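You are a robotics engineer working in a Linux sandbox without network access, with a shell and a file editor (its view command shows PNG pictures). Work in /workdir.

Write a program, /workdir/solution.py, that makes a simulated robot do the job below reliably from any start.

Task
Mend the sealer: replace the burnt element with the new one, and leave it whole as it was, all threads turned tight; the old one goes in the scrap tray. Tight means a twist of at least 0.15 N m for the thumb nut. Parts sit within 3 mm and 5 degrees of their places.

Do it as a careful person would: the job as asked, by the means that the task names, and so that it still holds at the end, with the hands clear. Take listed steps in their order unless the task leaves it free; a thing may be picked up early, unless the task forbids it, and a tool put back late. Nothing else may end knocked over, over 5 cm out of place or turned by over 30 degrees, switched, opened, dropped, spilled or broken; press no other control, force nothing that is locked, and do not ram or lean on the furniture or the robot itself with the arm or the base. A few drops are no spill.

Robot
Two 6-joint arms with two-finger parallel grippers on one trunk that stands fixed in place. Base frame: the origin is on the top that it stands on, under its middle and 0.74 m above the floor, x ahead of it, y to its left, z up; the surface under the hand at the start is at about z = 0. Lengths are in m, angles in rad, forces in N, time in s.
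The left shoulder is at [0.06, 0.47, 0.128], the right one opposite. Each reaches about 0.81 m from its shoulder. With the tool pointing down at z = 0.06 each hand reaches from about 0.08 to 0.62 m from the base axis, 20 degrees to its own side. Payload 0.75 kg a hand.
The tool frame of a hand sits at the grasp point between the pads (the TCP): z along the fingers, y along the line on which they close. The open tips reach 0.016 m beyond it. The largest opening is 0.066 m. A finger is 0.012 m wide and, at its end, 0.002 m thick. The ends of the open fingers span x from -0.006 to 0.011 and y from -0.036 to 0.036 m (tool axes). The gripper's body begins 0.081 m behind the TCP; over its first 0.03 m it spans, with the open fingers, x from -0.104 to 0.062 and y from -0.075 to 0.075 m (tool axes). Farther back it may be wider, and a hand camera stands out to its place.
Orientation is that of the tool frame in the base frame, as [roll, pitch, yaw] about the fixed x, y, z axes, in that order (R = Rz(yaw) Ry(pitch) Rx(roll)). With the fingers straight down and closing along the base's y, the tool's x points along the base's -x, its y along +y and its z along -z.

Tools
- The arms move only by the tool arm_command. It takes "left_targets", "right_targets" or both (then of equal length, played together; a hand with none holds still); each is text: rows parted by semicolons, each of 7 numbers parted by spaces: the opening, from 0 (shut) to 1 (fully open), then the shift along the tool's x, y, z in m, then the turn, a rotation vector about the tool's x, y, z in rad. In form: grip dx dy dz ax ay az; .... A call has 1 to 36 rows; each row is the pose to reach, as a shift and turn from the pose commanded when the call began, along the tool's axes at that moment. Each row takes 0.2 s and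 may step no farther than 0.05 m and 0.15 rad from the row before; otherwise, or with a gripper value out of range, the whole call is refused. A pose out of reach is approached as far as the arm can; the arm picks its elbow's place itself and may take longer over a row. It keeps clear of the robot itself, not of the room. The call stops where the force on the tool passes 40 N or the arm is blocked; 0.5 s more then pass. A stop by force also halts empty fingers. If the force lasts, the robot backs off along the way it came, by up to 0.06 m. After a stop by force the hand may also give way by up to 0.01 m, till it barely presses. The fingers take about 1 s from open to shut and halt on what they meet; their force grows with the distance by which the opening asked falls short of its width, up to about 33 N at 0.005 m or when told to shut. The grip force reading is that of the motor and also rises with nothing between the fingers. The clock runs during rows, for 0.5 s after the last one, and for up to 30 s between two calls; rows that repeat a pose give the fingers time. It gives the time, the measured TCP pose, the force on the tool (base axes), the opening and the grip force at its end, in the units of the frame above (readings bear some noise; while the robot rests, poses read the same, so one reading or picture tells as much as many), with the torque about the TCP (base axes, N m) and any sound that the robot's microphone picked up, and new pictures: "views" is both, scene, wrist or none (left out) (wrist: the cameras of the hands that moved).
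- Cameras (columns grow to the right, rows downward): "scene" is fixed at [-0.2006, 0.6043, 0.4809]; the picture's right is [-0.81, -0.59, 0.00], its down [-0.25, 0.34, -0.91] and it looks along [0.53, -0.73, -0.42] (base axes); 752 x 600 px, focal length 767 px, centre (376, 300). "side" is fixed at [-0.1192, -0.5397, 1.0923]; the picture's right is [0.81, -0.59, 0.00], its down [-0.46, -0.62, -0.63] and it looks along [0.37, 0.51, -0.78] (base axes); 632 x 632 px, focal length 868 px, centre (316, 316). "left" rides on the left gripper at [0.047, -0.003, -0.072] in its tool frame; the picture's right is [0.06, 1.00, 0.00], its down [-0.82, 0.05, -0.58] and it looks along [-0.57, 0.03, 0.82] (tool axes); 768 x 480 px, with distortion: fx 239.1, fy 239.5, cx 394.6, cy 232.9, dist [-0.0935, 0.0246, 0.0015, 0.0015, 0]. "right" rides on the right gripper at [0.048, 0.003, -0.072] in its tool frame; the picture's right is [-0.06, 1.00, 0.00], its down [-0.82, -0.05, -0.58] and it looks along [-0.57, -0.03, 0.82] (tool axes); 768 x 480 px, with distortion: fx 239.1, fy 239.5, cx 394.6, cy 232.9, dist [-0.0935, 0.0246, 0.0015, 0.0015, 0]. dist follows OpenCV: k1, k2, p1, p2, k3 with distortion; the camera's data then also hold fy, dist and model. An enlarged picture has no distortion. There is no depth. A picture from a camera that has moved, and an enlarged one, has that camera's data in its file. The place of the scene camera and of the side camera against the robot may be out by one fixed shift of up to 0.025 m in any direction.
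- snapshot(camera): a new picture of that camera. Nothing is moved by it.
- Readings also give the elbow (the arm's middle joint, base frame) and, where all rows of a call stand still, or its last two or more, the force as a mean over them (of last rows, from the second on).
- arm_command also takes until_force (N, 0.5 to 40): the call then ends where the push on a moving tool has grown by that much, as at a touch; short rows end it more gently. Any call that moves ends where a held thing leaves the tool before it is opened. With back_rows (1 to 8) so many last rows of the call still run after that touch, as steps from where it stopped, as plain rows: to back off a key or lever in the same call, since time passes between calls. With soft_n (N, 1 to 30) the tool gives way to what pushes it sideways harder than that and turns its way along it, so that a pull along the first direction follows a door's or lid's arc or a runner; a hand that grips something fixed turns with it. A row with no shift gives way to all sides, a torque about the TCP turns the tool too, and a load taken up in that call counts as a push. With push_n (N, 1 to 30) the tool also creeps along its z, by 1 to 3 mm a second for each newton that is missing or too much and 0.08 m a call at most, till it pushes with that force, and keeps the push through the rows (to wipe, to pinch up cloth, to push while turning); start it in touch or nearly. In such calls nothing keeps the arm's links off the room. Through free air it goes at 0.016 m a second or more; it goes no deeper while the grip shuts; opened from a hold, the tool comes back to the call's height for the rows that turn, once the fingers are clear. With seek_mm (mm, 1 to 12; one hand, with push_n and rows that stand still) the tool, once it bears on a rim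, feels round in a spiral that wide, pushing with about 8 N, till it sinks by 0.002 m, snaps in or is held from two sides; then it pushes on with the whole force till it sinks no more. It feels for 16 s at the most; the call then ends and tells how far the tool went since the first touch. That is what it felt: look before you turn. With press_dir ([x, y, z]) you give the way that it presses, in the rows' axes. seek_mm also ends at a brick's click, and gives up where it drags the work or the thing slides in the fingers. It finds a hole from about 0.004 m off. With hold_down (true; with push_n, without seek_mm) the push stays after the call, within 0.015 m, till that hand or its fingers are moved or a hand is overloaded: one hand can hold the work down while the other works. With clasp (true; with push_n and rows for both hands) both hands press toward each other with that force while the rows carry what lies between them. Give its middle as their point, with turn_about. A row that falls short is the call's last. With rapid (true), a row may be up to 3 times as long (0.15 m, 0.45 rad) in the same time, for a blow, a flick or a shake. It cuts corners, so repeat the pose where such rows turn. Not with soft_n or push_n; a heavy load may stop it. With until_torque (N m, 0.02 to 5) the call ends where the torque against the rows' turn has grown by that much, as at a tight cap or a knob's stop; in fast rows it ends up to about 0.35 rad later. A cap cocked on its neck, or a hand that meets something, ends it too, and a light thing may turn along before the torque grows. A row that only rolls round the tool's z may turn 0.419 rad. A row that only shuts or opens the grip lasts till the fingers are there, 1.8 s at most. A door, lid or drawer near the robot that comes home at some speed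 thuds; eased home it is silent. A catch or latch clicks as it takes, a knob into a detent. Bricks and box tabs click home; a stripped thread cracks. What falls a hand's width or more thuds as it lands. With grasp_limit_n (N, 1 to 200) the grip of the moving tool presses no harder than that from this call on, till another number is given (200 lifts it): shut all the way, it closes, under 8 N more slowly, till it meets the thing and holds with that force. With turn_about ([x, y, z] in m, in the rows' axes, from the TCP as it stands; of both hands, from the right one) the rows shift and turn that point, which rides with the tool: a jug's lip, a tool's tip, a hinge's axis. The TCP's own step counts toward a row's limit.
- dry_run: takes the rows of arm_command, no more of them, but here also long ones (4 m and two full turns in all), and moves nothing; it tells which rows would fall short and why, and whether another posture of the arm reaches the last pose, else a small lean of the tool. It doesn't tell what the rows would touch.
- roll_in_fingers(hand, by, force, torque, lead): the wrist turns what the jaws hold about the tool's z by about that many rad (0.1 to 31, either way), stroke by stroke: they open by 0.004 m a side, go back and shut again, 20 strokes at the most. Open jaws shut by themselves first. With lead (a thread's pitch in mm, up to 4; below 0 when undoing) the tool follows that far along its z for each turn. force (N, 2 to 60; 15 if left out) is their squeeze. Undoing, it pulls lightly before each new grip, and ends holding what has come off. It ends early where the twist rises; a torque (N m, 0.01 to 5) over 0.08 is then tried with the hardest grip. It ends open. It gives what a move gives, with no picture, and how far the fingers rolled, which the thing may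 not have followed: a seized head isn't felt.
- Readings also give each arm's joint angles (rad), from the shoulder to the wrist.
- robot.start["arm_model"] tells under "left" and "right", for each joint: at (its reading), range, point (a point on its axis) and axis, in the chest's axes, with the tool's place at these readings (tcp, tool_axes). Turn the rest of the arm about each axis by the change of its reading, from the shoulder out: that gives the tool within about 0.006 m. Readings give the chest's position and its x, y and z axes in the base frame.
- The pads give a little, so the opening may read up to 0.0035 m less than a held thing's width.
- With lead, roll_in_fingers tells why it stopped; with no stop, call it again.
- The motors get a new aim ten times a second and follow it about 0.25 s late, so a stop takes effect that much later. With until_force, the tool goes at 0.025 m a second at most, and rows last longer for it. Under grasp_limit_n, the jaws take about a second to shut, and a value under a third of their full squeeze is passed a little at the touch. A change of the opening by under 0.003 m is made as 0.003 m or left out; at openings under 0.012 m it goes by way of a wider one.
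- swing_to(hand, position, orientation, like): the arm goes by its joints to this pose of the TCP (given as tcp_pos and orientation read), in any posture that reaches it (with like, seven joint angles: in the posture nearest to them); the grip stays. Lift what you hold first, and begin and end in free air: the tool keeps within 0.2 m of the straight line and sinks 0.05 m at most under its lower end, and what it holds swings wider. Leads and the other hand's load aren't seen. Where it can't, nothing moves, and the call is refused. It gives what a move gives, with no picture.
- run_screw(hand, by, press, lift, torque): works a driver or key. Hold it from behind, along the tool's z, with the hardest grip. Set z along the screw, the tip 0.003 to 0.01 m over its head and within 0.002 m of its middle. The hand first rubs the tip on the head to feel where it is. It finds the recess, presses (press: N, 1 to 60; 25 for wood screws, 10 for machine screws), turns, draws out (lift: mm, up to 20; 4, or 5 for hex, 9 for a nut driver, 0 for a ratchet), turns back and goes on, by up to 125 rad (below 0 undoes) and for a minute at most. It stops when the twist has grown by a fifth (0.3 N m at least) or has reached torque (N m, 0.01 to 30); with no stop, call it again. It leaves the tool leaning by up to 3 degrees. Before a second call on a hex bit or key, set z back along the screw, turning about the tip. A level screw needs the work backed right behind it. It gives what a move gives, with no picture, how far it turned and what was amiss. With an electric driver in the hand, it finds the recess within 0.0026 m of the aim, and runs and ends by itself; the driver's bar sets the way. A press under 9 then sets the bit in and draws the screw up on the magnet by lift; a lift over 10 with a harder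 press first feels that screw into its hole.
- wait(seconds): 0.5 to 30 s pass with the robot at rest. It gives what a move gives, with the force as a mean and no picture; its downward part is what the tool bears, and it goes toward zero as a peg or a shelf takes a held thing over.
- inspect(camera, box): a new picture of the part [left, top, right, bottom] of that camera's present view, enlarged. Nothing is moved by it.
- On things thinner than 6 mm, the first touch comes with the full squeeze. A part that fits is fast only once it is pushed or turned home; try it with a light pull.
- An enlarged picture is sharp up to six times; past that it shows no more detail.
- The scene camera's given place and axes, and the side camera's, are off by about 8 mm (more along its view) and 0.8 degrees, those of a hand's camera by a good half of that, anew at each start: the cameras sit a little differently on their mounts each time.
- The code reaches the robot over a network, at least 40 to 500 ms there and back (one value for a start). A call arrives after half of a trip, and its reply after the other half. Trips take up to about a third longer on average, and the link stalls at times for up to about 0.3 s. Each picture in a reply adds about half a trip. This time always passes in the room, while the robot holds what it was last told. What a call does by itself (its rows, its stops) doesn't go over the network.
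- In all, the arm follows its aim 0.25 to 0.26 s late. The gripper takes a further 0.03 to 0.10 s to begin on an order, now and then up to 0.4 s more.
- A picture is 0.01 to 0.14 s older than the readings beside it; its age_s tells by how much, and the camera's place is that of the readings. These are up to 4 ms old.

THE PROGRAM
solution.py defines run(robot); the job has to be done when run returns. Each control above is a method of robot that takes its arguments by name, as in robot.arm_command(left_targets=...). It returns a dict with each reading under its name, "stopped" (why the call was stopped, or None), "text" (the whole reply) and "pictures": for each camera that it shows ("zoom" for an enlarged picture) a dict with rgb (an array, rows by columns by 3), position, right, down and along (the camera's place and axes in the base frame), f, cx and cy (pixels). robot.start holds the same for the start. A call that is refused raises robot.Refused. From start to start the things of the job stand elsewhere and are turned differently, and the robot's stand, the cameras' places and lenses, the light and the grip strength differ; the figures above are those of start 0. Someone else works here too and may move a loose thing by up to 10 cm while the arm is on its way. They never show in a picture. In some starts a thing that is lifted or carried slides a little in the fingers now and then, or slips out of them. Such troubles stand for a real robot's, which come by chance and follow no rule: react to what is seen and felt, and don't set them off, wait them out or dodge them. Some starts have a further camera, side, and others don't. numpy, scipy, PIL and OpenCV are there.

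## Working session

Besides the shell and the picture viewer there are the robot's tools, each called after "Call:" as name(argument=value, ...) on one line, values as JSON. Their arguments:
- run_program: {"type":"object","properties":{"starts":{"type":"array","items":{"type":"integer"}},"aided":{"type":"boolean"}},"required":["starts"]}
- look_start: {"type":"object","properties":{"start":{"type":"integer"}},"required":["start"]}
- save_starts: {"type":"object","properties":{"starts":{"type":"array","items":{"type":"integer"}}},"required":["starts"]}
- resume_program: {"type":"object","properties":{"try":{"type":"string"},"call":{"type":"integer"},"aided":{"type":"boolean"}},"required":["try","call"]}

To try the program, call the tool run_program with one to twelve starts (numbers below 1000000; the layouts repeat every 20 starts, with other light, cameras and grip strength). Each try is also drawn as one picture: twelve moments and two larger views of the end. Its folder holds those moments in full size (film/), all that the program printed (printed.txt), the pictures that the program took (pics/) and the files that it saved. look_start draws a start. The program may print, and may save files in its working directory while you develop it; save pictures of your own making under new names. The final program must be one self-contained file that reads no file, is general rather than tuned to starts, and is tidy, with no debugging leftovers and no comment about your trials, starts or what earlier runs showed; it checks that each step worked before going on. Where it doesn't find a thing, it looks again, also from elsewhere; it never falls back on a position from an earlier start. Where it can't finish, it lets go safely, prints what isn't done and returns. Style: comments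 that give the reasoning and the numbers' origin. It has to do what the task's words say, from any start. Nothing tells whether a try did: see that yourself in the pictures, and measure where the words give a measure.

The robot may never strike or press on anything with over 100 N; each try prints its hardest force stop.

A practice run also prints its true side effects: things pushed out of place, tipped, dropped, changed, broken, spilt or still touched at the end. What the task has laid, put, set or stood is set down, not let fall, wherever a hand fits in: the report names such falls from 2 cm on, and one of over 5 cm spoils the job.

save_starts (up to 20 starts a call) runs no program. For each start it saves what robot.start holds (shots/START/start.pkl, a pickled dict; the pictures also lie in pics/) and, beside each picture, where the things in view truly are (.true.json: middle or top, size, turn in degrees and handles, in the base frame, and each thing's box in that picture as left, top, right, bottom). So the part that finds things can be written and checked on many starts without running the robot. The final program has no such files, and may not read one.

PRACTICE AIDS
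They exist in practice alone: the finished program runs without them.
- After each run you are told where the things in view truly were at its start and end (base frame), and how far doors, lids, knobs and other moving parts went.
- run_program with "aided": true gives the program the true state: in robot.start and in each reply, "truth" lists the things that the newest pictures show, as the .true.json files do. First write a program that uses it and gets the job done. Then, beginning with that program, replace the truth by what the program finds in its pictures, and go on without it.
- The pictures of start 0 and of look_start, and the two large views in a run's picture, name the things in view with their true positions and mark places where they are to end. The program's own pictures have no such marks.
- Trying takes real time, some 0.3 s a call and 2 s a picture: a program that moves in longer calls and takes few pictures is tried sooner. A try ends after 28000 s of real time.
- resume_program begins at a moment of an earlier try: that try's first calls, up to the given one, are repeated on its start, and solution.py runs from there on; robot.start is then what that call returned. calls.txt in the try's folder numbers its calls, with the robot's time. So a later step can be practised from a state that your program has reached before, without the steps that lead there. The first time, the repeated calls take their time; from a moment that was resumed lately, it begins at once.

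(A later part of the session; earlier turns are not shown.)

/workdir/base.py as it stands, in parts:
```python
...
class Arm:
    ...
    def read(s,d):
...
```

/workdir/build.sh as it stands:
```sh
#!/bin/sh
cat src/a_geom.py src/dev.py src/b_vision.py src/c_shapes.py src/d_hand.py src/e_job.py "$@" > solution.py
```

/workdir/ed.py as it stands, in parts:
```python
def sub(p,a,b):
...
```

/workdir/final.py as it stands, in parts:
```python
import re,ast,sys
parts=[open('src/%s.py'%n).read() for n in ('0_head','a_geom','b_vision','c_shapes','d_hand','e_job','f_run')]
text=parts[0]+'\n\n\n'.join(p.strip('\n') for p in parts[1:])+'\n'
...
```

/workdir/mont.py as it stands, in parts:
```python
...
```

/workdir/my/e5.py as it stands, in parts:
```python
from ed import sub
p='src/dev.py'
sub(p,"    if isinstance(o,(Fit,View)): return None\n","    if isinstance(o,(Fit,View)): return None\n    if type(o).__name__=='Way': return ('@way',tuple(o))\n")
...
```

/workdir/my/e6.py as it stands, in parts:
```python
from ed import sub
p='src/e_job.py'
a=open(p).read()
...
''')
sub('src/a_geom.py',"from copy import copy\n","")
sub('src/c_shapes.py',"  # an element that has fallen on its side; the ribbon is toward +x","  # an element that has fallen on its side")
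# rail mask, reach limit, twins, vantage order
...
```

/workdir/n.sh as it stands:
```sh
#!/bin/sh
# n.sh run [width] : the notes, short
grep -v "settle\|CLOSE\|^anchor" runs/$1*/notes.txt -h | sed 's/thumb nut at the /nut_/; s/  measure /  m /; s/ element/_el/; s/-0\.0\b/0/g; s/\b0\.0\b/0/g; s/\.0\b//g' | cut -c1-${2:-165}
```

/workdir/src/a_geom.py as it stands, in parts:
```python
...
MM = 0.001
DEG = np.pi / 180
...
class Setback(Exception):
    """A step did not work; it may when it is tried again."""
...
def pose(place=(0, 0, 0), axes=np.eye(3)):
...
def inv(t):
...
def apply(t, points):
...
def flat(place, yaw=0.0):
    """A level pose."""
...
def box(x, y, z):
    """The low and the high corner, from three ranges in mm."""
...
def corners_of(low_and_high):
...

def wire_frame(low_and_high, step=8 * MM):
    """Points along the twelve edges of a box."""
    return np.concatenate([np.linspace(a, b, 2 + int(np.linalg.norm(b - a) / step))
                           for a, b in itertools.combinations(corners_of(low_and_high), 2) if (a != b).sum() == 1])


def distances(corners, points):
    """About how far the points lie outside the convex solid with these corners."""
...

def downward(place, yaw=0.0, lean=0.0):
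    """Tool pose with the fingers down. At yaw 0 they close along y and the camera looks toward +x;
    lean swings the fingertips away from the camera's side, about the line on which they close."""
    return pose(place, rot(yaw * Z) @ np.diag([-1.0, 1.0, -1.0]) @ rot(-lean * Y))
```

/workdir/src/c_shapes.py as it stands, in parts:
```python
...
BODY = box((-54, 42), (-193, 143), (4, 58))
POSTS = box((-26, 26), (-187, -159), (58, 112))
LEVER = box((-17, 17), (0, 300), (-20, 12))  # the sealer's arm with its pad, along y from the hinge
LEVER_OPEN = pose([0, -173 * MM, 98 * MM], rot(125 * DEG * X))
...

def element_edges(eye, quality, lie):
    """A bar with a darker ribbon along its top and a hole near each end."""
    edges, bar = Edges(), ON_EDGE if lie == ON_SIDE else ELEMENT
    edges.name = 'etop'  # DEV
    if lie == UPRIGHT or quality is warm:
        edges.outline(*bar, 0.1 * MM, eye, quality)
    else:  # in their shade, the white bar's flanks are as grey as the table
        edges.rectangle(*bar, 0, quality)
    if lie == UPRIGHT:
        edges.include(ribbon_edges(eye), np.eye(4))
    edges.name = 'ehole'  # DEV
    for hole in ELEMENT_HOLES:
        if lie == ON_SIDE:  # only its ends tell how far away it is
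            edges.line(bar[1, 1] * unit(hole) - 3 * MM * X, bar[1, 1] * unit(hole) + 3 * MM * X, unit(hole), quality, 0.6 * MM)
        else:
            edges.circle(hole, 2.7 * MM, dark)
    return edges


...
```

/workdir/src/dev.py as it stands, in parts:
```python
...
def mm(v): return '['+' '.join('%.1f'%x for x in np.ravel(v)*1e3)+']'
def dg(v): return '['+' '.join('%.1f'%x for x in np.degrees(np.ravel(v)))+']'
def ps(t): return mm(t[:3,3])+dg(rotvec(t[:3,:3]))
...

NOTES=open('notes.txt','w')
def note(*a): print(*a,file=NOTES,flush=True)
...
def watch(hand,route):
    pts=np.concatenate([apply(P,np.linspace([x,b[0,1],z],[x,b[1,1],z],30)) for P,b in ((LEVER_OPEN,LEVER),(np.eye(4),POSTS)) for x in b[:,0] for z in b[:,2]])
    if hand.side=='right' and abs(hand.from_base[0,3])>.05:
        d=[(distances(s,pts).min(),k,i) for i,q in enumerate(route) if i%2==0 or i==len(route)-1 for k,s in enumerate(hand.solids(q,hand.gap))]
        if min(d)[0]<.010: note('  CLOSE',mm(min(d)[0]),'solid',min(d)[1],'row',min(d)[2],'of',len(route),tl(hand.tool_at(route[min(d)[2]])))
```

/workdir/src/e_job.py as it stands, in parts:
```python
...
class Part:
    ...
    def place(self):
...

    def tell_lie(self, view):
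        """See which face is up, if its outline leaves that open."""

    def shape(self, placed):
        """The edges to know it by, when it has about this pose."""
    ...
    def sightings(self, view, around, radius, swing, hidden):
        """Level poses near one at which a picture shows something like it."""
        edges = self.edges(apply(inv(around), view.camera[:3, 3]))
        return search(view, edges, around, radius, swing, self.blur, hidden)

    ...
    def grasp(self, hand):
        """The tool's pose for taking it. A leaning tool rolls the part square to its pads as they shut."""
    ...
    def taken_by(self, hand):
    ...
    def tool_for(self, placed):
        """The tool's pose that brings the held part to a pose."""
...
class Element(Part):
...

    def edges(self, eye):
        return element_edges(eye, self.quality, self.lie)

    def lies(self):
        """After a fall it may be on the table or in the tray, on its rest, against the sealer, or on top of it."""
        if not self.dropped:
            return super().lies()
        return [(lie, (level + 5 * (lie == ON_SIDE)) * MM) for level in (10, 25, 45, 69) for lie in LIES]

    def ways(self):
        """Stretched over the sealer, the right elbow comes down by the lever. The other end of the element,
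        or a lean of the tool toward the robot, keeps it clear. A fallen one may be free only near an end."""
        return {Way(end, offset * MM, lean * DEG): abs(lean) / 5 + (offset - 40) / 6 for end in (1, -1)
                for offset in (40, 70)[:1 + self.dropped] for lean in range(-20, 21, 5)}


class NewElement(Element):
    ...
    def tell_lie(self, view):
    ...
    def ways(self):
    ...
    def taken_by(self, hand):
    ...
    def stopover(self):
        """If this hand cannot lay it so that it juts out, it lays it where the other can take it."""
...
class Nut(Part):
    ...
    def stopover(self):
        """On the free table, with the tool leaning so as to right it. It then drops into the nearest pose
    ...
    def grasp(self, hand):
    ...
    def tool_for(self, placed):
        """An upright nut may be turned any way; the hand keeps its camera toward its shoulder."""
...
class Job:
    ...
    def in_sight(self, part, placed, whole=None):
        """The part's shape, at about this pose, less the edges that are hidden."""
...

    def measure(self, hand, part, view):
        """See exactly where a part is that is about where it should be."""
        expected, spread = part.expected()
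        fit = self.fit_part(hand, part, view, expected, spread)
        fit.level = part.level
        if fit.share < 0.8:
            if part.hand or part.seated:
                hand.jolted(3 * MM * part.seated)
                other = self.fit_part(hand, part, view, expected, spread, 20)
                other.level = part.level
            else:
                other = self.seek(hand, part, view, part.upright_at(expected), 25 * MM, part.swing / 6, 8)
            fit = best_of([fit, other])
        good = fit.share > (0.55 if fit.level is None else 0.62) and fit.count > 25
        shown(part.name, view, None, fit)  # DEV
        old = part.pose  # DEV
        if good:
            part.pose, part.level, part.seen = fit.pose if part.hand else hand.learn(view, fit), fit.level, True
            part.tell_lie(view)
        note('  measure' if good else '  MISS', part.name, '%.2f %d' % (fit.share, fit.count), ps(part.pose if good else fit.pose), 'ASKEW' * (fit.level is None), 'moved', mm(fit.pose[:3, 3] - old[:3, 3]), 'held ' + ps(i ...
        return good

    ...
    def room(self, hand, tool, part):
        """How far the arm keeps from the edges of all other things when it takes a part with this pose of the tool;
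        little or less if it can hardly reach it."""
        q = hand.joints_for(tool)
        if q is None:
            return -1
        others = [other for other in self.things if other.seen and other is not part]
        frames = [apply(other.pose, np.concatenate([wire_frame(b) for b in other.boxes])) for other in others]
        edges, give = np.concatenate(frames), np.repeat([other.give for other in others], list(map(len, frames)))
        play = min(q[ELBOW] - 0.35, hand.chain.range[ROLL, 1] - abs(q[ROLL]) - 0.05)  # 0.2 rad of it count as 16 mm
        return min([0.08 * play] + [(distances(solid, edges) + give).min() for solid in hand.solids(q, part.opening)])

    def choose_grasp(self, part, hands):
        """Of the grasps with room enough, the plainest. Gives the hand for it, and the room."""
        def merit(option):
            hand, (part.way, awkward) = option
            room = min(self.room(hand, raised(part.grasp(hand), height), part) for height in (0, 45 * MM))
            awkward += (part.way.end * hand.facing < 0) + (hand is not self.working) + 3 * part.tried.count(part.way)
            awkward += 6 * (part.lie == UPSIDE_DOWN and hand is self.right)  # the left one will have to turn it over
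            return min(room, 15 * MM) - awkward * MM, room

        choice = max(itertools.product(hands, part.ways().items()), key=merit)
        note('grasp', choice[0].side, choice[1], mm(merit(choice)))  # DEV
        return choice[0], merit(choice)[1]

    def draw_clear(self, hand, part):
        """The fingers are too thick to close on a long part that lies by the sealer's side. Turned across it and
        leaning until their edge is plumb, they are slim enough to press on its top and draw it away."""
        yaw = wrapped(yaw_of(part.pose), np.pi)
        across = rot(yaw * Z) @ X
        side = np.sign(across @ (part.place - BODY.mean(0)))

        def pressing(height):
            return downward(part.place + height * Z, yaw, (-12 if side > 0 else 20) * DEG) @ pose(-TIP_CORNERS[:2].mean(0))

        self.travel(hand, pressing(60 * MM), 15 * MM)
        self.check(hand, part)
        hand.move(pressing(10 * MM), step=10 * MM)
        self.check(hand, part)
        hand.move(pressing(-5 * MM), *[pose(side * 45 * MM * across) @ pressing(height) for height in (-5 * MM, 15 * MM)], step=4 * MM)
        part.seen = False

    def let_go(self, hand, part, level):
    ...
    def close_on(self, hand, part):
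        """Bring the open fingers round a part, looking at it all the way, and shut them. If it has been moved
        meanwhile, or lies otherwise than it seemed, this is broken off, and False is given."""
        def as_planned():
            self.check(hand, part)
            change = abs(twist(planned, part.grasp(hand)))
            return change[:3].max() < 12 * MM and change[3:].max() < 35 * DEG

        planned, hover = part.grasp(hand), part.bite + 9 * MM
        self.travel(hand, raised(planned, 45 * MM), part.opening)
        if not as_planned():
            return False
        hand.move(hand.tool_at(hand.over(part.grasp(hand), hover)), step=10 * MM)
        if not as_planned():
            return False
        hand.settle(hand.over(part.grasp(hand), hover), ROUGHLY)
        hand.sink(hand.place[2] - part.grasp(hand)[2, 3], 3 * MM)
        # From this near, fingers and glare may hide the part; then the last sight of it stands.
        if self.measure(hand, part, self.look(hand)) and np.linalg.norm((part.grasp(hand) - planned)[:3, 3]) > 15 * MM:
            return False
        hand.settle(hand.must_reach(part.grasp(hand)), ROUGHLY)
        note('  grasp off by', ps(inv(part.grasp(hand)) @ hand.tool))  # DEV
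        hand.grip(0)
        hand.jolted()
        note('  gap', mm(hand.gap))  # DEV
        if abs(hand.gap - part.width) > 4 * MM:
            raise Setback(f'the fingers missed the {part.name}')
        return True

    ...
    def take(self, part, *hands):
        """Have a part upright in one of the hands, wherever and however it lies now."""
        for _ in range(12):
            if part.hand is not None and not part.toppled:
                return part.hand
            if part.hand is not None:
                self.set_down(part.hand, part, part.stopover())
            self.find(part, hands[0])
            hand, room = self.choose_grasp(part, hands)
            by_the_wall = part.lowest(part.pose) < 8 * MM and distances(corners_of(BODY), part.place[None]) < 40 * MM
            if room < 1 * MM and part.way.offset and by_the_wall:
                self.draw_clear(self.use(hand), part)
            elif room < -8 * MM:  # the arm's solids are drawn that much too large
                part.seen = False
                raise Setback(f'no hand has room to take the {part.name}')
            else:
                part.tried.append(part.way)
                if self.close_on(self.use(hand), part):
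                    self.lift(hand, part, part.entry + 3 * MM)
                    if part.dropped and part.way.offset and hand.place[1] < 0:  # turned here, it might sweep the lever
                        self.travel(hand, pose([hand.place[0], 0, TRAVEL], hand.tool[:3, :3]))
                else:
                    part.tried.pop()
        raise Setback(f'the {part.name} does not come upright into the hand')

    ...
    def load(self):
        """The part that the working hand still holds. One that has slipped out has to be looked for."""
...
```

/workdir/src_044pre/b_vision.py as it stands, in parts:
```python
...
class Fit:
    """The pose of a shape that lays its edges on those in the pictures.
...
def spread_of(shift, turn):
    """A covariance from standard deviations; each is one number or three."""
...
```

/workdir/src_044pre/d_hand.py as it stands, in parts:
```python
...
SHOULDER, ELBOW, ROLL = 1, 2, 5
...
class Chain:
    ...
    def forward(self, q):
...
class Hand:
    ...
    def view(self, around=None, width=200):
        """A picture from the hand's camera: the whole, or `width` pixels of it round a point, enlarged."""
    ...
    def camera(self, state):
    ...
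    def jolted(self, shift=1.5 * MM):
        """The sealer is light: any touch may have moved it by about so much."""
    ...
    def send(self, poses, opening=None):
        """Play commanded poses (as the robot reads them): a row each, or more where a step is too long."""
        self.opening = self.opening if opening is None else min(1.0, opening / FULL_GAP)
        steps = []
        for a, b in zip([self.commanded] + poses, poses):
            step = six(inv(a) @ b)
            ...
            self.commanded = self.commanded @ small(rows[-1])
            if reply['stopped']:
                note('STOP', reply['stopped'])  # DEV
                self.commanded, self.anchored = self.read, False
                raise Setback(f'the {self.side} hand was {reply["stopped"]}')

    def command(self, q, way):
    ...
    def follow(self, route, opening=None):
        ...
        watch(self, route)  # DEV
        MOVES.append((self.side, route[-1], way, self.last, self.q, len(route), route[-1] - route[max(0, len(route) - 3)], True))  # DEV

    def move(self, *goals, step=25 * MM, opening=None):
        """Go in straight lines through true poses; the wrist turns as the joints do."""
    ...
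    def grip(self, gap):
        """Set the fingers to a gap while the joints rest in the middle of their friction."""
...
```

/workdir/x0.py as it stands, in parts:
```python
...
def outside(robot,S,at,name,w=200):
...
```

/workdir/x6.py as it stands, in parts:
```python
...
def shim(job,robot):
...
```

View /workdir/runs/047_start7/film.png

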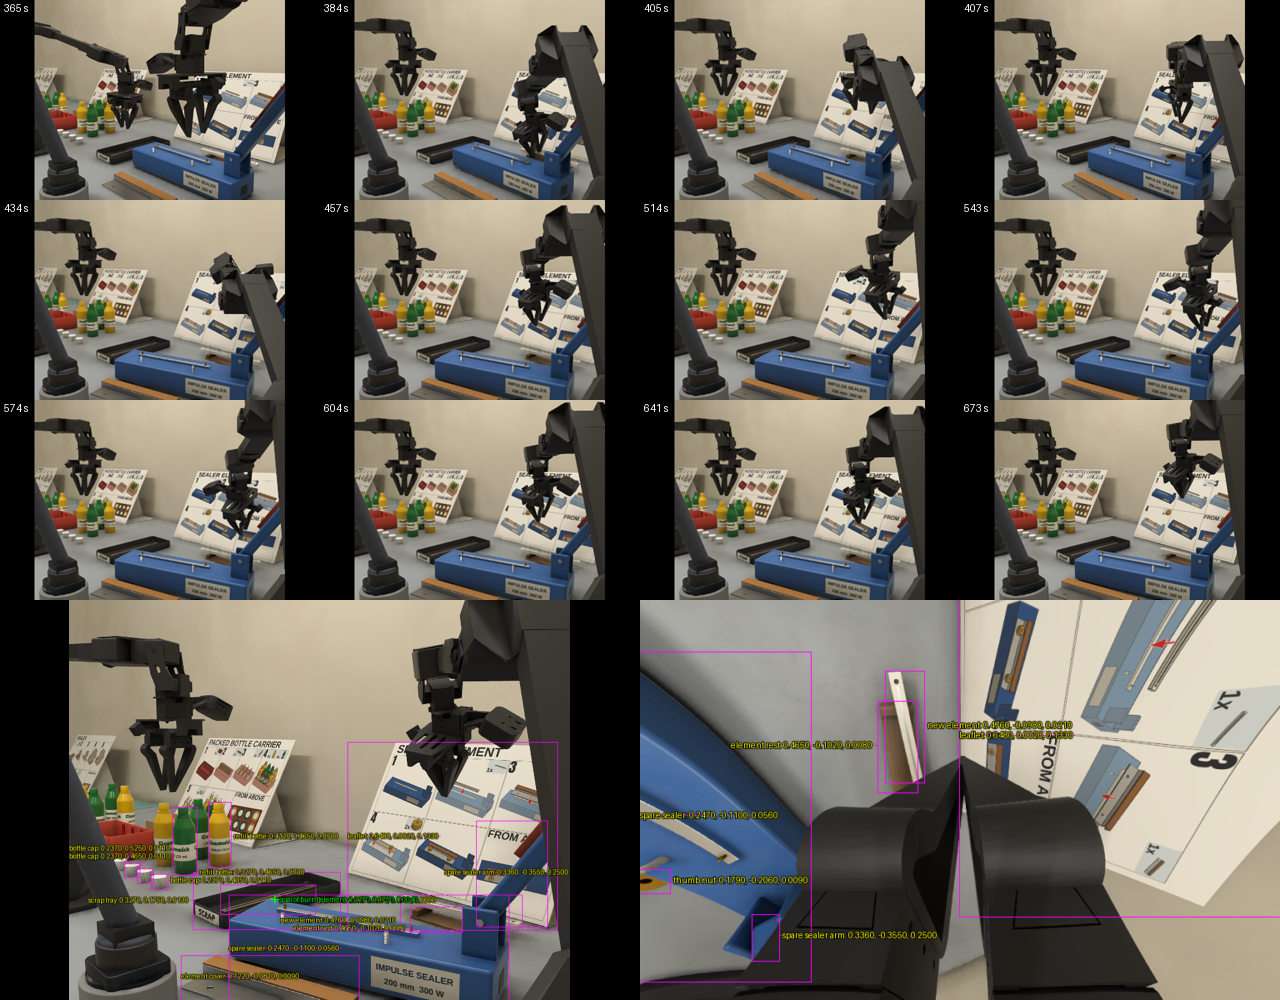

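```bash
cd /workdir && wc -l runs/046_start7/calls.txt runs/047_start7/calls.txt runs/042_start7/calls.txt; head -3 runs/046_start7/calls.txt | cut -c1-150; tail -3 runs/046_start7/calls.txt | cut -c1-150; sed -n 222,228p runs/042_start7/calls.txt | cut -c1-120; head -2 runs/047_start7/calls.txt | cut -c1-150; sed -n 252,257p runs/047_start7/calls.txt | cut -c1-120; sed -n 252,257p runs/046_start7/calls.txt | cut -c1-120
```

```text
  268 runs/046_start7/calls.txt
  370 runs/047_start7/calls.txt
  498 runs/042_start7/calls.txt
 1136 total
1 2.2 s swing_to
2 4.6 s arm_command
3 4.7 s inspect
266 464.2 s arm_command
267 464.2 s snapshot
268 464.5 s snapshot
222 363.8 s arm_command
223 365.2 s arm_command
224 365.3 s snapshot
225 368.5 s arm_command
226 372.1 s arm_command
227 372.2 s snapshot
228 372.6 s snapshot
1 2.2 s swing_to
2 4.6 s arm_command
252 406.7 s snapshot
253 407.0 s snapshot
254 407.2 s snapshot
255 409.1 s arm_command
256 409.2 s snapshot
257 434.0 s arm_command
252 422.5 s snapshot
253 422.9 s snapshot
254 423.1 s snapshot
255 424.9 s arm_command
256 425.0 s snapshot
257 454.2 s wait
```

```bash
cd /workdir && cat > my/e7.py <<'EOF'
from ed import sub
p='src/d_hand.py'
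sub(p,'''            if reply['stopped']:
                note('STOP', reply['stopped'])  # DEV
                self.commanded, self.anchored = self.read, False
                raise Setback(f'the {self.side} hand was {reply["stopped"]}')
''','''            # Sag, friction and a light press leave the hand up to 25 mm off its command; more means that it is in the way.
            if reply['stopped'] or np.linalg.norm((self.read - self.commanded)[:3, 3]) > 35 * MM:
                note('STOP', reply['stopped'], ps(inv(self.commanded) @ self.read))  # DEV
                self.commanded, self.anchored = self.read, False
                raise Setback(f'the {self.side} hand was {reply["stopped"] or "held up"}')
''')
EOF
PYTHONPATH=. python my/e7.py; sed -i "s/more means that it is in the way/more means that something is in the way/" src/d_hand.py; ./res.sh 042_start7/ck_6 "" x10.py
```

```text
(no output)
```

Call:
resume_program(try="042_start7", call=224, aided=true)

```text
start 7: the program ran to its end; ended at 807 s after 157 calls; force stops 0; side effects: sp sealer is still touched; picture: runs/048_start7/film.png
truly, at the start (base frame, m): new element middle [0.465, -0.102, 0.021], turned -89.0 degrees; element cover middle [0.278, -0.065, 0.067], turned -90.0 degrees; thumb nut middle [0.263, 0.005, 0.07], turned -90.0 degrees; thumb nut middle [0.263, -0.135, 0.07], turned -90.0 degrees; burnt element middle [0.297, -0.065, 0.069], turned -90.0 degrees; scrap top [0.327, 0.175, 0.004], turned -90.0 degrees; spare sealer arm middle [0.297, -0.35, 0.25], turned to 125.0 degrees (shut 0.0, open 125.0); spare sealer middle [0.291, -0.09, 0.056], turned -90.0 degrees; scrap tray middle [0.327, 0.175, 0.013], turned -90.0 degrees; element rest middle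 [0.465, -0.102, 0.008], turned -89.0 degrees; leaflet middle [0.648, 0.002, 0.133], turned -91.0 degrees; bottle cap middle [0.237, 0.405, 0.011], turned 90.0 degrees; refill bottle middle [0.327, 0.465, 0.07], turned -168.0 degrees; refill bottle middle [0.412, 0.465, 0.07], turned -121.0 degrees
truly, at the end (base frame, m): new element middle [0.367, -0.086, 0.005], turned -94.0 degrees; element cover middle [0.142, -0.069, 0.009], turned -89.0 degrees; thumb nut middle [0.129, -0.211, 0.009], turned -67.0 degrees; thumb nut middle [0.179, -0.206, 0.009], turned -23.0 degrees; burnt element middle [0.329, 0.176, 0.009], turned 0.0 degrees; scrap top [0.327, 0.175, 0.004], turned -90.0 degrees; spare sealer middle [0.289, -0.09, 0.056], turned -89.0 degrees; element rest middle [0.465, -0.102, 0.008], turned -89.0 degrees; bottle cap middle [0.237, 0.405, 0.011], turned 90.0 degrees; scrap tray middle [0.327, 0.175, 0.013], turned -90.0 degrees; leaflet middle [0.648, 0.002, 0.133], turned -91.0 degrees; refill bottle middle [0.327, 0.465, 0.07], turned -168.0 degrees; bottle cap middle [0.237, 0.465, 0.011], turned 90.0 degrees; spare sealer arm middle [0.298, -0.35, 0.25], turned to 125.0 degrees (shut 0.0, open 125.0); bottle cap middle [0.237, 0.525, 0.011], turned 90.0 degrees; refill bottle middle [0.412, 0.465, 0.07], turned -121.0 degrees
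truly, parts that move: spare sealer arm turns from 0 (shut) to 125 (open) degrees: 125 at the start, 125 to 125 on the way, 125 at the end
SETBACK take : the right hand was held up call 239
held upright TRUE [19.7 -41.5] top 206 yaw 90 tilt 5 call 245
drop (95, 0, 110, 0, -45) TRUE [64.1 -22.2] top 14 yaw -5 tilt 90
SETBACK take : the fingers missed the new element call 299
SETBACK take : the fingers missed the new element call 336
SETBACK take : the right hand was held up call 379
SETBACK take : the right hand was held up call 381
FAILED
```

```bash
cd /workdir; ./n.sh 048 175 | grep -v "^    flat" | awk '/  find /{ if ($0 ~ /\] (0\.[7-9][0-9]|1\.00|1) /) print; next} {print}' | head -70
```

```text
===== take 0 pic 0
sealer 0.93 193 [-0.4 0.6 0.1][0.1 0.1 0]
look 0 r 0.93 194 moved [0.3 0.3 -0.1] [-17.8 -40.2 185.9][-0.1 -0.1] gap 66 SEALER AT (0.289, -0.09, -89, 0)
look 1 r 1.00 145 moved [-0.1 0.2 -0.2] [29.7 -39.6 148.5][28.2 -0.3] gap 66 
  find new_el upright [25] 0.89 175 [170.4 -39.5 25.3][-0.1 0 0]  TRUE [169.8 -40.1] top 25 yaw 0 tilt 0
grasp right (Way(end=-1, offset=0.04, lean=0.2617993877991494), 3) [11 16.9]
look 2 r 0.00 0 moved [0 0 0] [167.3 0 77.9][14.7 -0.2] gap 29.9 
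  m new_el 1.00 225 [169.5 -39.3 25.1][-0.1 -0.1 -0.3]  moved [-0.9 -0.4 0.2]  TRUE [169.8 -40.1] top 25 yaw 0 tilt 0
look 3 r 0.00 0 moved [0 0 0] [167.5 2.5 47.9][15.7 1] gap 29.9 
  m new_el 0.94 212 [169.3 -38.7 25.1][-0.1 -0.1 -0.3]  moved [-0.1 0.3 -0.1]  TRUE [169.8 -40.1] top 25 yaw 0 tilt 0
look 4 r 0.00 0 moved [0 0 0] [166.1 0.8 33.6][14.7 0.2] gap 29.9 
  m new_el 0.92 207 [169.4 -38.7 25][-0.1 -0.1 -0.3]  moved [0.1 -0.2 -0.1]  TRUE [169.8 -40.1] top 25 yaw 0 tilt 0
  grasp off by [-0.4 0 -0.8][0.2 0.4 0.4]
  gap [13]
STOP None [-6.9 -14.3 31.4][2.1 -2.7 -0.5]
SETBACK the right hand was held up call 239
sealer 0.93 194 [-0.8 1.5 -0.5][0.2 0.1 -0.3]
look 5 r 0.94 188 moved [-0.2 0.7 -0.7] [-20.8 -41.8 207][1.9 2.2] gap 13 
look 6 r 0.63 40 moved [-0.1 0.5 1.3] [66.8 13.5 116.5][40.5 -0.1] gap 13 
  m new_el 0.95 187 [71.1 -26.2 111.7][-0.2 -45.1 -0.6]  moved [-1.5 0.3 1.3] held [-0.1 0.3 1.9][-0.3 -0.1 -0.1] TRUE [74 -28.4] top 116 yaw -1 tilt 46
drop: the right hand cannot reach where it has to go
sealer 0.96 196 [0.1 0.2 0.3][0.2 0.1 0]
look 7 r 0.96 196 moved [-0.3 0 -0.2] [-21.1 -41.6 184.5][0 -0.4] gap 66 
CHECKPOINT d0 call 258
===== take 1 pic 9
look 9 r 1.00 143 moved [-0.1 0.1 0.1] [29.7 -39.3 149][28.5 -0.3] gap 66 
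look 10 r 0.94 192 moved [-0.1 0.3 0.2] [-20.1 -38.8 185][0.2 0.3] gap 66 
look 11 r 1.00 104 moved [0.5 0 0.5] [80.7 1.4 151.4][0.1 0.2] gap 66 
  find new_el on its side [15] 1.00 130 [63.5 -21.6 15.1][0 0 -4.2]  TRUE [64.1 -22.2] top 14 yaw -5 tilt 90
  find new_el on its side [30] 0.85 110 [62.8 -23.6 29.8][0 0 -4.2]  TRUE [64.1 -22.2] top 14 yaw -5 tilt 90
  find new_el on its side [50] 0.82 106 [63.8 -6.4 34.3][0 0.1 -4.1] ASKEW TRUE [64.1 -22.2] top 14 yaw -5 tilt 90
grasp left (Way(end=-1, offset=0.04, lean=0.17453292519943295), 2) [0.1 3.1]
sealer 0.93 181 [0.7 0 -0.3][0 0 0.2]
look 12 l 0.90 176 moved [0.1 0 0.1] [-20.5 100.4 185.2][0.2 0.1] gap 65.8 
look 13 l 1.00 30 moved [0.3 0.3 0.5] [63.7 18.7 68][10.1 -0.9] gap 25 
  m new_el 1.00 130 [63.6 -22.3 14.7][0.1 0 -4.2]  moved [-0.2 -1 -0.8]  TRUE [64.1 -22.2] top 14 yaw -5 tilt 90
look 14 l 1.00 15 moved [0 0.1 -0.3] [75.2 17.6 45.6][11.8 -2.4] gap 23.9 
  m new_el 1.00 117 [63.7 -22.5 14.6][0.1 0 -4.2]  moved [0 -0.3 -0.3]  TRUE [64.1 -22.2] top 14 yaw -5 tilt 90
look 15 l 0.37 13 moved [0 0 0] [79.2 20.1 39.7][11.6 -1.5] gap 23.7 
  m new_el 1.00 107 [63.7 -22.2 14.7][0.1 0 -4.2]  moved [0 0.2 -0.1]  TRUE [64.1 -22.2] top 14 yaw -5 tilt 90
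  grasp off by [6.9 18.1 -11.4][-0.9 0.9 -1.9]
  gap [0]
SETBACK the fingers missed the new_el call 299
sealer 0.94 177 [1.3 -0.3 0.7][-0.2 -0.1 0.2]
look 16 l 0.94 177 moved [0.2 -0.4 -0.5] [-21.6 100 183.9][-0.4 0.2] gap 65.5 
grasp left (Way(end=-1, offset=0.04, lean=0.2617993877991494), 3) [0.2 3.2]
look 17 l 0.93 25 moved [1.1 0.3 1.4] [62.5 17.4 67.6][14.7 -1] gap 25.5 
  m new_el 1.00 130 [64.2 -21.8 14.8][0 0 -4.2]  moved [0.3 0.3 -0.3]  TRUE [64.1 -22.2] top 14 yaw -5 tilt 90
look 18 l 0.72 13 moved [0 0 0] [71.5 15.3 56.5][16.8 -3.7] gap 25 
  m new_el 1.00 118 [64.1 -21.8 15.2][-0.1 0 -4.2]  moved [-0.1 -0.1 0.6]  TRUE [64.1 -22.2] top 14 yaw -5 tilt 90
look 19 l 0.34 13 moved [0 0 0] [80.3 20.6 41.9][13.8 -2.2] gap 23.9 
  m new_el 1.00 103 [63.7 -22.2 15.1][0 0 -4.2]  moved [-0.3 -0.4 0]  TRUE [64.1 -22.2] top 14 yaw -5 tilt 90
  grasp off by [5.8 23.1 -13.3][-0.8 0.5 -1.4]
  gap [0]
SETBACK the fingers missed the new_el call 336
sealer 0.91 173 [0.6 0.8 1][0.1 0 0.2]
look 20 l 0.93 178 moved [-0.2 -0.2 -0.5] [-20.8 99.1 183.8][-0.3 0.3] gap 65.5 
grasp right (Way(end=1, offset=0.04, lean=0.08726646259971647), 1) [-1.2 0.8]
sealer 0.94 193 [0.1 0.6 0.6][0 0 0.1]
look 21 r 0.94 193 moved [0.1 0.1 -0.4] [-19.9 -39.9 184.5][0 0] gap 66 
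look 22 r 0.93 129 moved [0.8 0.6 0.6] [70.7 -22.3 90.1][-11.8 0.9] gap 14.8 
  m new_el 0.99 129 [63.9 -21.2 15.1][0 0 -4.2]  moved [0.2 1 0]  TRUE [64.1 -22.2] top 14 yaw -5 tilt 90
look 23 r 0.98 58 moved [-0.1 -0.2 -0.3] [71.5 -21.8 39.9][-11.8 1] gap 14.8 
  m new_el 1.00 118 [63.9 -21.6 15][0 0 -4.1]  moved [0 -0.3 -0.2]  TRUE [64.1 -22.2] top 14 yaw -5 tilt 90
look 24 r 0.91 187 moved [-0.1 -0.2 -0.6] [-19.7 -40 183.6][-0.3 0] gap 66 
  find new_el upright [10] 0.82 77 [68.8 -55.1 10][0 0 -4.4]  TRUE [72.1 -22.4] top 9 yaw -5 tilt 0
  find new_el upright [25] 0.87 72 [59.7 -59.5 25][0 0 -4.5]  TRUE [72.1 -22.4] top 9 yaw -5 tilt 0
look 25 r 1.00 145 moved [-0.5 0.4 0.3] [29.3 -39.4 149.3][28.3 -0.2] gap 66 
  find new_el upside down [10] 0.93 55 [71.2 -22.6 9.9][0 0 -4.1]  TRUE [72.1 -22.4] top 9 yaw -5 tilt 0
  find new_el upside down [25] 0.96 48 [59.8 -30.8 25][0 0 -4.2]  TRUE [72.1 -22.4] top 9 yaw -5 tilt 0
```

```bash
cd /workdir && ./n.sh 048 175 | grep -v "^    flat" | awk '/  find /{ if ($0 ~ /\] (0\.[7-9][0-9]|1\.00|1) /) print; next} {print}' | sed -n '71,110p'; python mont.py runs/048_start7 2 22 23 25 26
```

```text
look 26 r 0.99 152 moved [0.3 -0.3 0.1] [40.3 0.9 150.8][13.8 14.2] gap 66 
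  find new_el on its side [15] 0.95 75 [29.1 226.4 20.9][8.6 7.6 -91.6] ASKEW TRUE [72.1 -22.4] top 9 yaw -5 tilt 0
  find new_el upside down [10] 1.00 106 [71.5 -22.7 9.8][-0.1 0.1 -4.3]  TRUE [72.1 -22.4] top 9 yaw -5 tilt 0
  find new_el upright [25] 0.82 87 [64 -28.9 25.3][-2.9 4.4 -6] ASKEW TRUE [72.1 -22.4] top 9 yaw -5 tilt 0
  find new_el on its side [30] 0.88 74 [31.1 207.8 33.4][10.3 5.7 -94.4] ASKEW TRUE [72.1 -22.4] top 9 yaw -5 tilt 0
  find new_el upside down [25] 0.86 80 [63.8 -32.1 24.8][-0.1 0.1 -4.6]  TRUE [72.1 -22.4] top 9 yaw -5 tilt 0
  find new_el upright [45] 0.73 86 [55.8 -33.7 42.4][-6.9 7.5 -8.4] ASKEW TRUE [72.1 -22.4] top 9 yaw -5 tilt 0
  find new_el on its side [50] 0.72 57 [51.3 -56.5 52.2][7 -2.9 -0.9] ASKEW TRUE [72.1 -22.4] top 9 yaw -5 tilt 0
  find new_el upside down [45] 0.93 65 [55.1 -40.8 43.3][-1.8 12.2 -5.8] ASKEW TRUE [72.1 -22.4] top 9 yaw -5 tilt 0
  find new_el on its side [74] 1.00 72 [40.4 -63.2 74.2][0 0 -4.2]  TRUE [72.1 -22.4] top 9 yaw -5 tilt 0
  ribbon 0.46 56
grasp right (Way(end=1, offset=0.04, lean=0.17453292519943295), 2) [-0.7 1.3]
look 27 r 0.82 37 moved [0.9 -0.5 -0.4] [67.7 -62.8 63.1][10.1 -1] gap 29.9 
  ribbon 0.52 66
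  m new_el 0.86 194 [73 -22.4 8.1][0.3 -5.4 -4.2] ASKEW moved [1.4 0.1 -1.7]  TRUE [72.1 -22.4] top 9 yaw -5 tilt 0
look 28 r 0.25 13 moved [0 0 0] [79.5 -60.5 50.1][17.2 0.9] gap 28.1 
  ribbon 0.63 46
  m new_el 0.85 149 [72.8 -22 10][-0.6 -5.3 -4.2] ASKEW moved [-0.4 0.3 1.4]  TRUE [72.1 -22.4] top 9 yaw -5 tilt 0
look 29 r 0.11 8 moved [0 0 0] [81.8 -61.3 45.2][14.9 -0.9] gap 27.8 
  ribbon 0.71 49
  m new_el 0.92 168 [73 -22 9.8][-0.2 -3.2 -4.1] ASKEW moved [0.1 -0.2 -0.6]  TRUE [72.1 -22.4] top 9 yaw -5 tilt 0
STOP None [0.3 -28.1 -24.9][3.6 -2.8 0.4]
SETBACK the right hand was held up call 379
STOP None [10.2 15.2 31.8][-2.5 3.8 -0.9]
SETBACK the right hand was held up call 381
```

View /workdir/my/m.png

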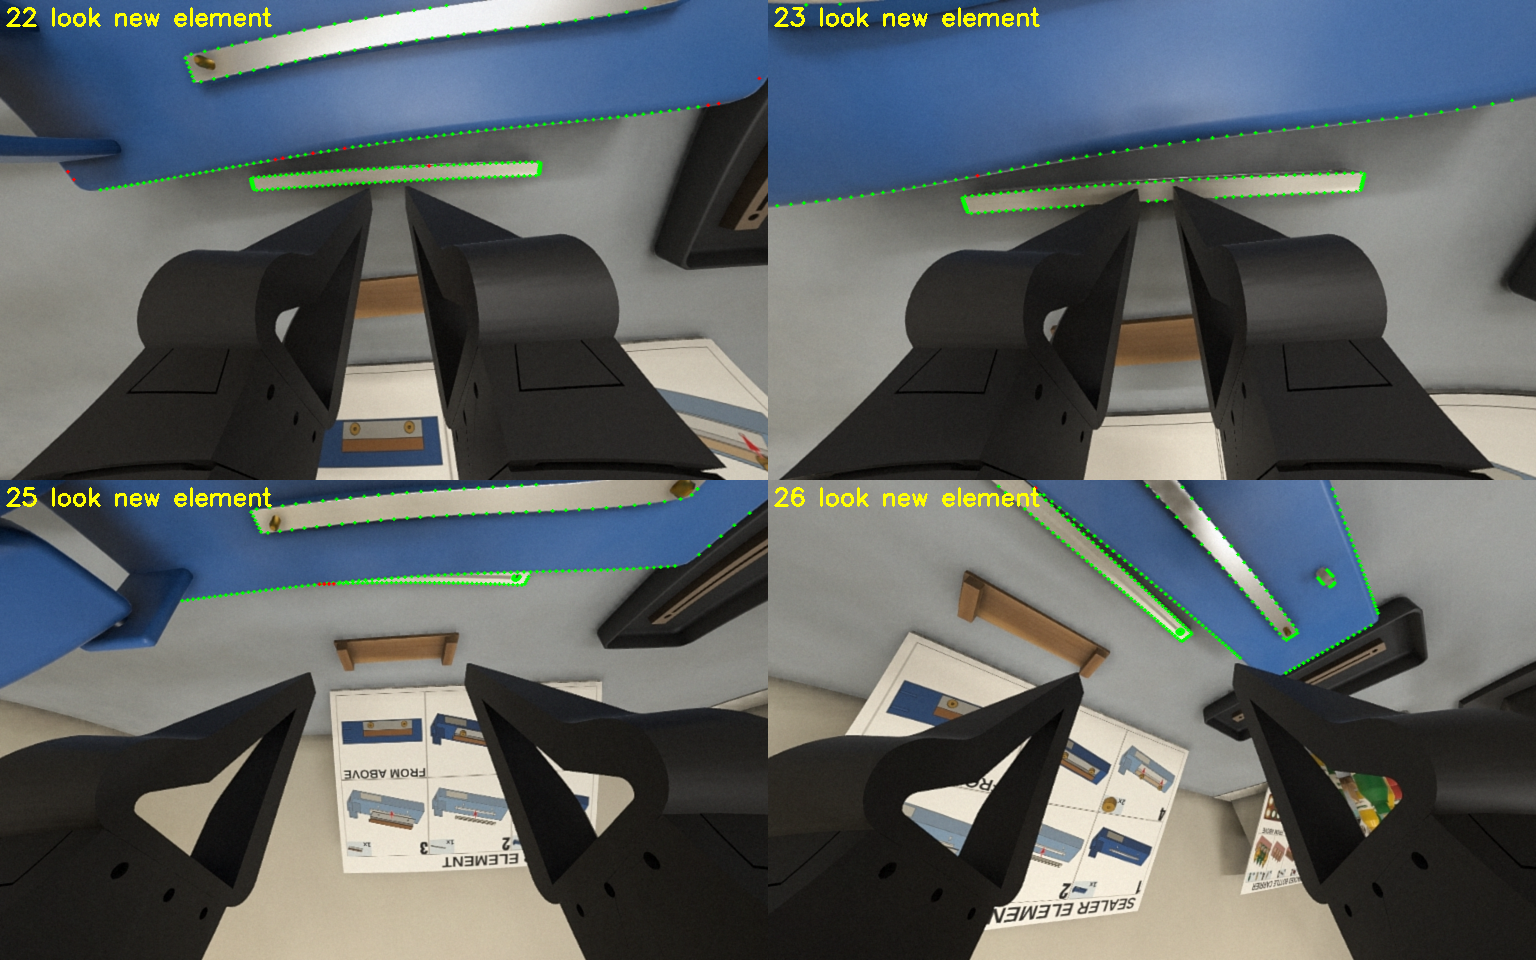

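```bash
cd /workdir && cat > my/e8.py <<'EOF'
from ed import sub
p='src/d_hand.py'
sub(p,'''            # Sag, friction and a light press leave the hand up to 25 mm off its command; more means that something is in the way.
            if reply['stopped'] or np.linalg.norm((self.read - self.commanded)[:3, 3]) > 35 * MM:
                note('STOP', reply['stopped'], ps(inv(self.commanded) @ self.read))  # DEV
                self.commanded, self.anchored = self.read, False
                raise Setback(f'the {self.side} hand was {reply["stopped"] or "held up"}')
''','''            if reply['stopped']:
                note('STOP', reply['stopped'])  # DEV
                self.commanded, self.anchored = self.read, False
                raise Setback(f'the {self.side} hand was {reply["stopped"]}')
''')
sub(p,'''        MOVES.append((self.side, route[-1]''','''        short = np.linalg.norm((self.chain.forward(route[-1]) - self.read)[:3, 3])
        if short > 10 * MM: note('  SHORT', mm(short))  # DEV
        if self.anchored and short > 25 * MM:  # the cover resting on its studs makes 16 mm, friction up to 8 more
            raise Setback(f'the {self.side} hand is held up')
        MOVES.append((self.side, route[-1]''')
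p='src/e_job.py'
a=open(p).read()
i=a.index("        others = [other for other in self.things if other.seen"); j=a.index("    def choose_grasp(")
a=a[:i]+'''        play = min(q[ELBOW] - 0.35, hand.chain.range[ROLL, 1] - abs(q[ROLL]) - 0.05)  # 0.2 rad of it count as 16 mm
        rooms, solids = [0.08 * play], hand.solids(q, part.opening)
        for other in self.things:
            if other.seen and other is not part:
                near = [apply(inv(other.pose), solid) for solid in solids]
                rooms += [other.give + clearance(near, low_and_high) for low_and_high in other.boxes]
        return min(rooms)

'''+a[j:]
open(p,'w').write(a)
sub(p,"How far the arm keeps from the edges of all other things","How far the arm keeps from all other things")
q='src/a_geom.py'
a=open(q).read()
i=a.index("def wire_frame("); j=a.index("def downward(")
a=a[:i]+'''def outside(points, low_and_high):
    """About how far points lie outside a box."""
    return np.maximum(low_and_high[0] - points, points - low_and_high[1]).max(-1)


def clearance(solids, low_and_high):
    """About how far convex solids, given by their corners, keep from a box; exact enough below 2 cm only."""
    rooms = [outside(solid, low_and_high).min() for solid in solids]
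    for solid in solids:
        if np.maximum(low_and_high[0] - solid.max(0), solid.min(0) - low_and_high[1]).max() < 0.02:
            edges = np.concatenate([np.linspace(a, b, 2 + int(np.linalg.norm(b - a) / 0.008)) for a, b in
                                    itertools.combinations(corners_of(low_and_high), 2) if (a != b).sum() == 1])
            planes = ConvexHull(solid).equations
            rooms.append((edges @ planes[:, :3].T + planes[:, 3]).max(1).min())
    return min(rooms)


'''+a[j:]
open(q,'w').write(a)
sub('src/dev.py',"(distances(s,pts).min(),k,i)","(min(clearance([apply(inv(P),s)],b) for P,b in ((LEVER_OPEN,LEVER),(np.eye(4),POSTS))),k,i)")
sub(p,"distances(corners_of(BODY), part.place[None]) < 40 * MM","outside(part.place, BODY) < 55 * MM")
sub(p,'''        hand.move(pressing(-5 * MM), *[pose(side * 45 * MM * across) @ pressing(height) for height in (-5 * MM, 15 * MM)], step=4 * MM)
        part.seen = False
''','''        # The knuckles stand out by 40 mm from the pads at the height of the sealer's top.
        away = pose(side * max(15 * MM, 48 * MM + part.opening / 2 - outside(part.place, BODY)) * across)
        hand.move(pressing(-5 * MM), away @ pressing(-5 * MM), away @ pressing(15 * MM), step=4 * MM)
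        part.seen = False
''')
sub(p,'''        hand.grip(0)
        hand.jolted()
        note('  gap', mm(hand.gap))  # DEV
''','''        if np.linalg.norm(hand.place - part.grasp(hand)[:3, 3]) > 8 * MM:
            raise Setback(f'the fingers do not get round the {part.name}')
        hand.grip(0)
        hand.jolted()
        note('  gap', mm(hand.gap))  # DEV
''')
sub(p,'''    def edges(self, eye):
        return element_edges(eye, self.quality, self.lie)
''','''    def edges(self, eye):
        return element_edges(eye, self.quality, self.lie)

    def shape(self, placed):
        """Down on the table, the white bar's flanks are in the shade, and as grey as the table is."""
        return partial(element_edges, quality=self.quality, lie=self.lie, flanks=self.quality is warm or placed[2, 3] > 20 * MM)
''')
sub(p,'''        edges = self.edges(apply(inv(around), view.camera[:3, 3]))''','''        edges = self.shape(around)(apply(inv(around), view.camera[:3, 3]))''')
q='src/c_shapes.py'
sub(q,"def element_edges(eye, quality, lie):","def element_edges(eye, quality, lie, flanks=True):")
sub(q,"    if lie == UPRIGHT or quality is warm:\n","    if flanks:\n")
sub(q,"    else:  # in their shade, the white bar's flanks are as grey as the table\n","    else:\n")
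# the ribbon test belongs to the job, which knows what is hidden
sub(p,'''    def tell_lie(self, view):
        """See which face is up, if its outline leaves that open."""

''','')
a=open(p).read()
i=a.index("    def tell_lie(self, view):"); j=a.index("    def ways(self):",i)
a=a[:i]+a[j:]
a=a.replace("part.tell_lie(view)","self.look_for_ribbon(part, view)")
a=a.replace('''    def measure(self, hand, part, view):''','''    def look_for_ribbon(self, part, view):
        """Only its faint ribbon tells whether the new element has fallen right side up."""
        if part is self.fresh and part.dropped and part.hand is None and part.lie != ON_SIDE:
            ribbon = Fit([view], self.in_sight(part, part.pose, ribbon_edges), part.pose, spread_of(0.3 * MM, 0.2 * DEG), 2)
            note('  ribbon %.2f %d' % (ribbon.share, ribbon.visible))  # DEV
            if ribbon.visible > 20:
                part.lie = UPRIGHT if ribbon.share > 0.25 else UPSIDE_DOWN

    def measure(self, hand, part, view):''')
open(p,'w').write(a)
EOF
PYTHONPATH=. python my/e8.py; grep -n "distances\|wire_frame" src/*.py
cat > t32.py <<'EOF'
import pickle,glob,sys,time
src=''.join(open(n).read() for n in ['src/%s.py'%n for n in ('a_geom','dev','b_vision','c_shapes','d_hand','e_job')]+['x6.py']).replace("open('notes.txt','w')","open('/dev/null','w')"); exec(src)
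class R: start={}; Refused=Exception
for ck in sorted(glob.glob('runs/04[02]*/ck_6.pkl'))[::3]:
    robot,(job,k)=load(ck,R()); shim(job,robot); f=job.fresh; f.seen=True; f.dropped=True; job.rest.seen=True; job.rest.pose=flat([.135,0,0])
    for lie,x,y,z,yaw in ((ON_SIDE,64,0,14,0),(ON_SIDE,87,0,14,0),(UPRIGHT,104,0,9,0),(UPRIGHT,22,0,67,0),(UPSIDE_DOWN,24,120,67,0),(UPRIGHT,135,0,25,0)):
        t=time.time(); f.hand=None; f.lie=lie; f.lying=flat(np.array([x,y,z])*MM,yaw*DEG)
        h,room=job.choose_grasp(f,(job.right,job.left)); w=f.way; f.taken_by(h); spot=f.stopover()
        print(ck[9:16],lie[:5],x,yaw,h.side[0],w.end,mm(w.offset),dg(w.lean),'room',mm(room),'->',mm(spot[:3,3]),'room',mm(job.room(h,f.tool_for(spot),f)),'%.0fs'%(time.time()-t))
EOF
python t32.py | sed 's/\.0\b//g; s/[][]//g'
```

```text
start0/ on it 64 0 l -1 40 -20 room 1.7 -> 25 0 71.4 room -1.6 1s
start0/ on it 87 0 l -1 40 -10 room 8.3 -> 25 0 71.4 room -1.6 1s
start0/ uprig 104 0 l -1 40 -5 room 11.7 -> 24 0 67 room 1.5 1s
start0/ uprig 22 0 l -1 40 0 room 1.5 -> 24 0 67 room 1.5 1s
start0/ upsid 24 0 l -1 70 -45 room 13.2 -> 25 0 74.1 room -11.7 0s
start0/ uprig 135 0 l -1 40 5 room 21.1 -> 24 0 67 room 1.5 1s
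start5/ on it 64 0 r 1 40 -15 room 1.1 -> 25 0 71.4 room -1.6 1s
start5/ on it 87 0 r 1 40 -10 room 6 -> 25 0 71.4 room -1.6 1s
start5/ uprig 104 0 r 1 40 -5 room 7.1 -> 24 0 67 room 1.5 1s
start5/ uprig 22 0 l -1 40 0 room 1.5 -> 24 0 67 room 1.5 1s
start5/ upsid 24 0 l -1 70 -45 room 14.4 -> 25 0 74.1 room -11.7 0s
start5/ uprig 135 0 r 1 40 10 room 20.6 -> 24 0 67 room 1.5 1s
start18 on it 64 0 r 1 40 -20 room 3.5 -> 25 0 71.4 room -1.6 1s
start18 on it 87 0 r 1 40 -10 room 7.9 -> 25 0 71.4 room -1.6 1s
start18 uprig 104 0 r 1 40 -5 room 11.7 -> 24 0 67 room 1.5 1s
start18 uprig 22 0 l -1 40 0 room 1.5 -> 24 0 67 room 1.5 1s
start18 upsid 24 0 l -1 70 -45 room 13.8 -> 25 0 74.1 room -11.7 0s
start18 uprig 135 0 r 1 40 5 room 17.3 -> 24 0 67 room 1.5 1s
start8/ on it 64 0 r 1 40 -15 room 1.1 -> 25 0 71.4 room -1.6 1s
start8/ on it 87 0 r 1 40 -10 room 3.7 -> 25 0 71.4 room -1.6 1s
start8/ uprig 104 0 l -1 70 -5 room 10.7 -> 24 0 67 room 1.5 1s
start8/ uprig 22 0 l -1 40 0 room 1.5 -> 24 0 67 room 1.5 1s
start8/ upsid 24 0 l -1 70 -45 room 13.2 -> 25 0 74.1 room -11.7 0s
start8/ uprig 135 0 r 1 40 10 room 14.5 -> 24 0 67 room 1.5 1s
```

```bash
cd /workdir && cat > my/e9.py <<'EOF'
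from ed import sub
q='src/a_geom.py'
a=open(q).read()
i=a.index("def clearance("); j=a.index("def downward(")
a=a[:i]+'''def clearance(solid, low_and_high):
    """About how far a convex solid, given by its corners, keeps from the edges of a box, up to 2 cm.
    It is less than nothing if the solid cuts an edge, or has a corner in the box."""
    if np.maximum(low_and_high[0] - solid.max(0), solid.min(0) - low_and_high[1]).max() > 0.02:
        return 0.02
    edges = np.concatenate([np.linspace(a, b, 2 + int(np.linalg.norm(b - a) / 0.008))
                            for a, b in itertools.combinations(corners_of(low_and_high), 2) if (a != b).sum() == 1])
    planes, depth = ConvexHull(solid).equations, outside(solid, low_and_high).min()
    return min((edges @ planes[:, :3].T + planes[:, 3]).max(1).min(), depth if depth < 0 else 0.02)


'''+a[j:]
open(q,'w').write(a)
sub('src/e_job.py','''                near = [apply(inv(other.pose), solid) for solid in solids]
                rooms += [other.give + clearance(near, low_and_high) for low_and_high in other.boxes]
''','''                rooms += [other.give + clearance(apply(inv(other.pose), solid), low_and_high)
                          for solid in solids for low_and_high in other.boxes]
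''')
sub('src/dev.py',"clearance([apply(inv(P),s)],b)","clearance(apply(inv(P),s),b)")
EOF
PYTHONPATH=. python my/e9.py; python t32.py | sed 's/\.0\b//g; s/[][]//g' | head -12;  ./res.sh 042_start7/ck_6 "" x10.py
cat > f.sh <<'EOF'
#!/bin/sh
# f.sh run [width]: the notes without the weak finds and plain looks
./n.sh $1 ${2:-150} | grep -v "^    flat" | awk '/  find /{ if ($0 ~ /\] (0\.[89][0-9]|1\.00|1) /) print; next} /^look/{ if ($0 ~ /SEALER/) print; next} {print}'
EOF
chmod +x f.sh
```

```text
start0/ on it 64 0 l -1 40 -20 room 1.7 -> 25 0 71.4 room -1.6 1s
start0/ on it 87 0 l -1 40 -10 room 8.3 -> 25 0 71.4 room -1.6 1s
start0/ uprig 104 0 l -1 40 -5 room 12.1 -> 24 0 67 room 1.8 1s
start0/ uprig 22 0 l -1 40 0 room 3.6 -> 24 0 67 room 1.8 1s
start0/ upsid 24 0 l -1 70 -45 room 13.2 -> 25 0 74.1 room -11.7 0s
start0/ uprig 135 0 l -1 40 5 room 20 -> 24 0 67 room 1.8 1s
start5/ on it 64 0 r 1 40 -15 room 1.3 -> 25 0 71.4 room -1.6 1s
start5/ on it 87 0 r 1 40 -10 room 6 -> 25 0 71.4 room -1.6 1s
start5/ uprig 104 0 r 1 40 -5 room 7.1 -> 24 0 67 room 2.5 1s
start5/ uprig 22 0 l -1 40 0 room 3.6 -> 24 0 67 room 1.8 1s
start5/ upsid 24 0 l -1 70 -45 room 14.4 -> 25 0 74.1 room -11.7 0s
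start5/ uprig 135 0 r 1 40 10 room 20 -> 24 0 67 room 2.5 1s
```

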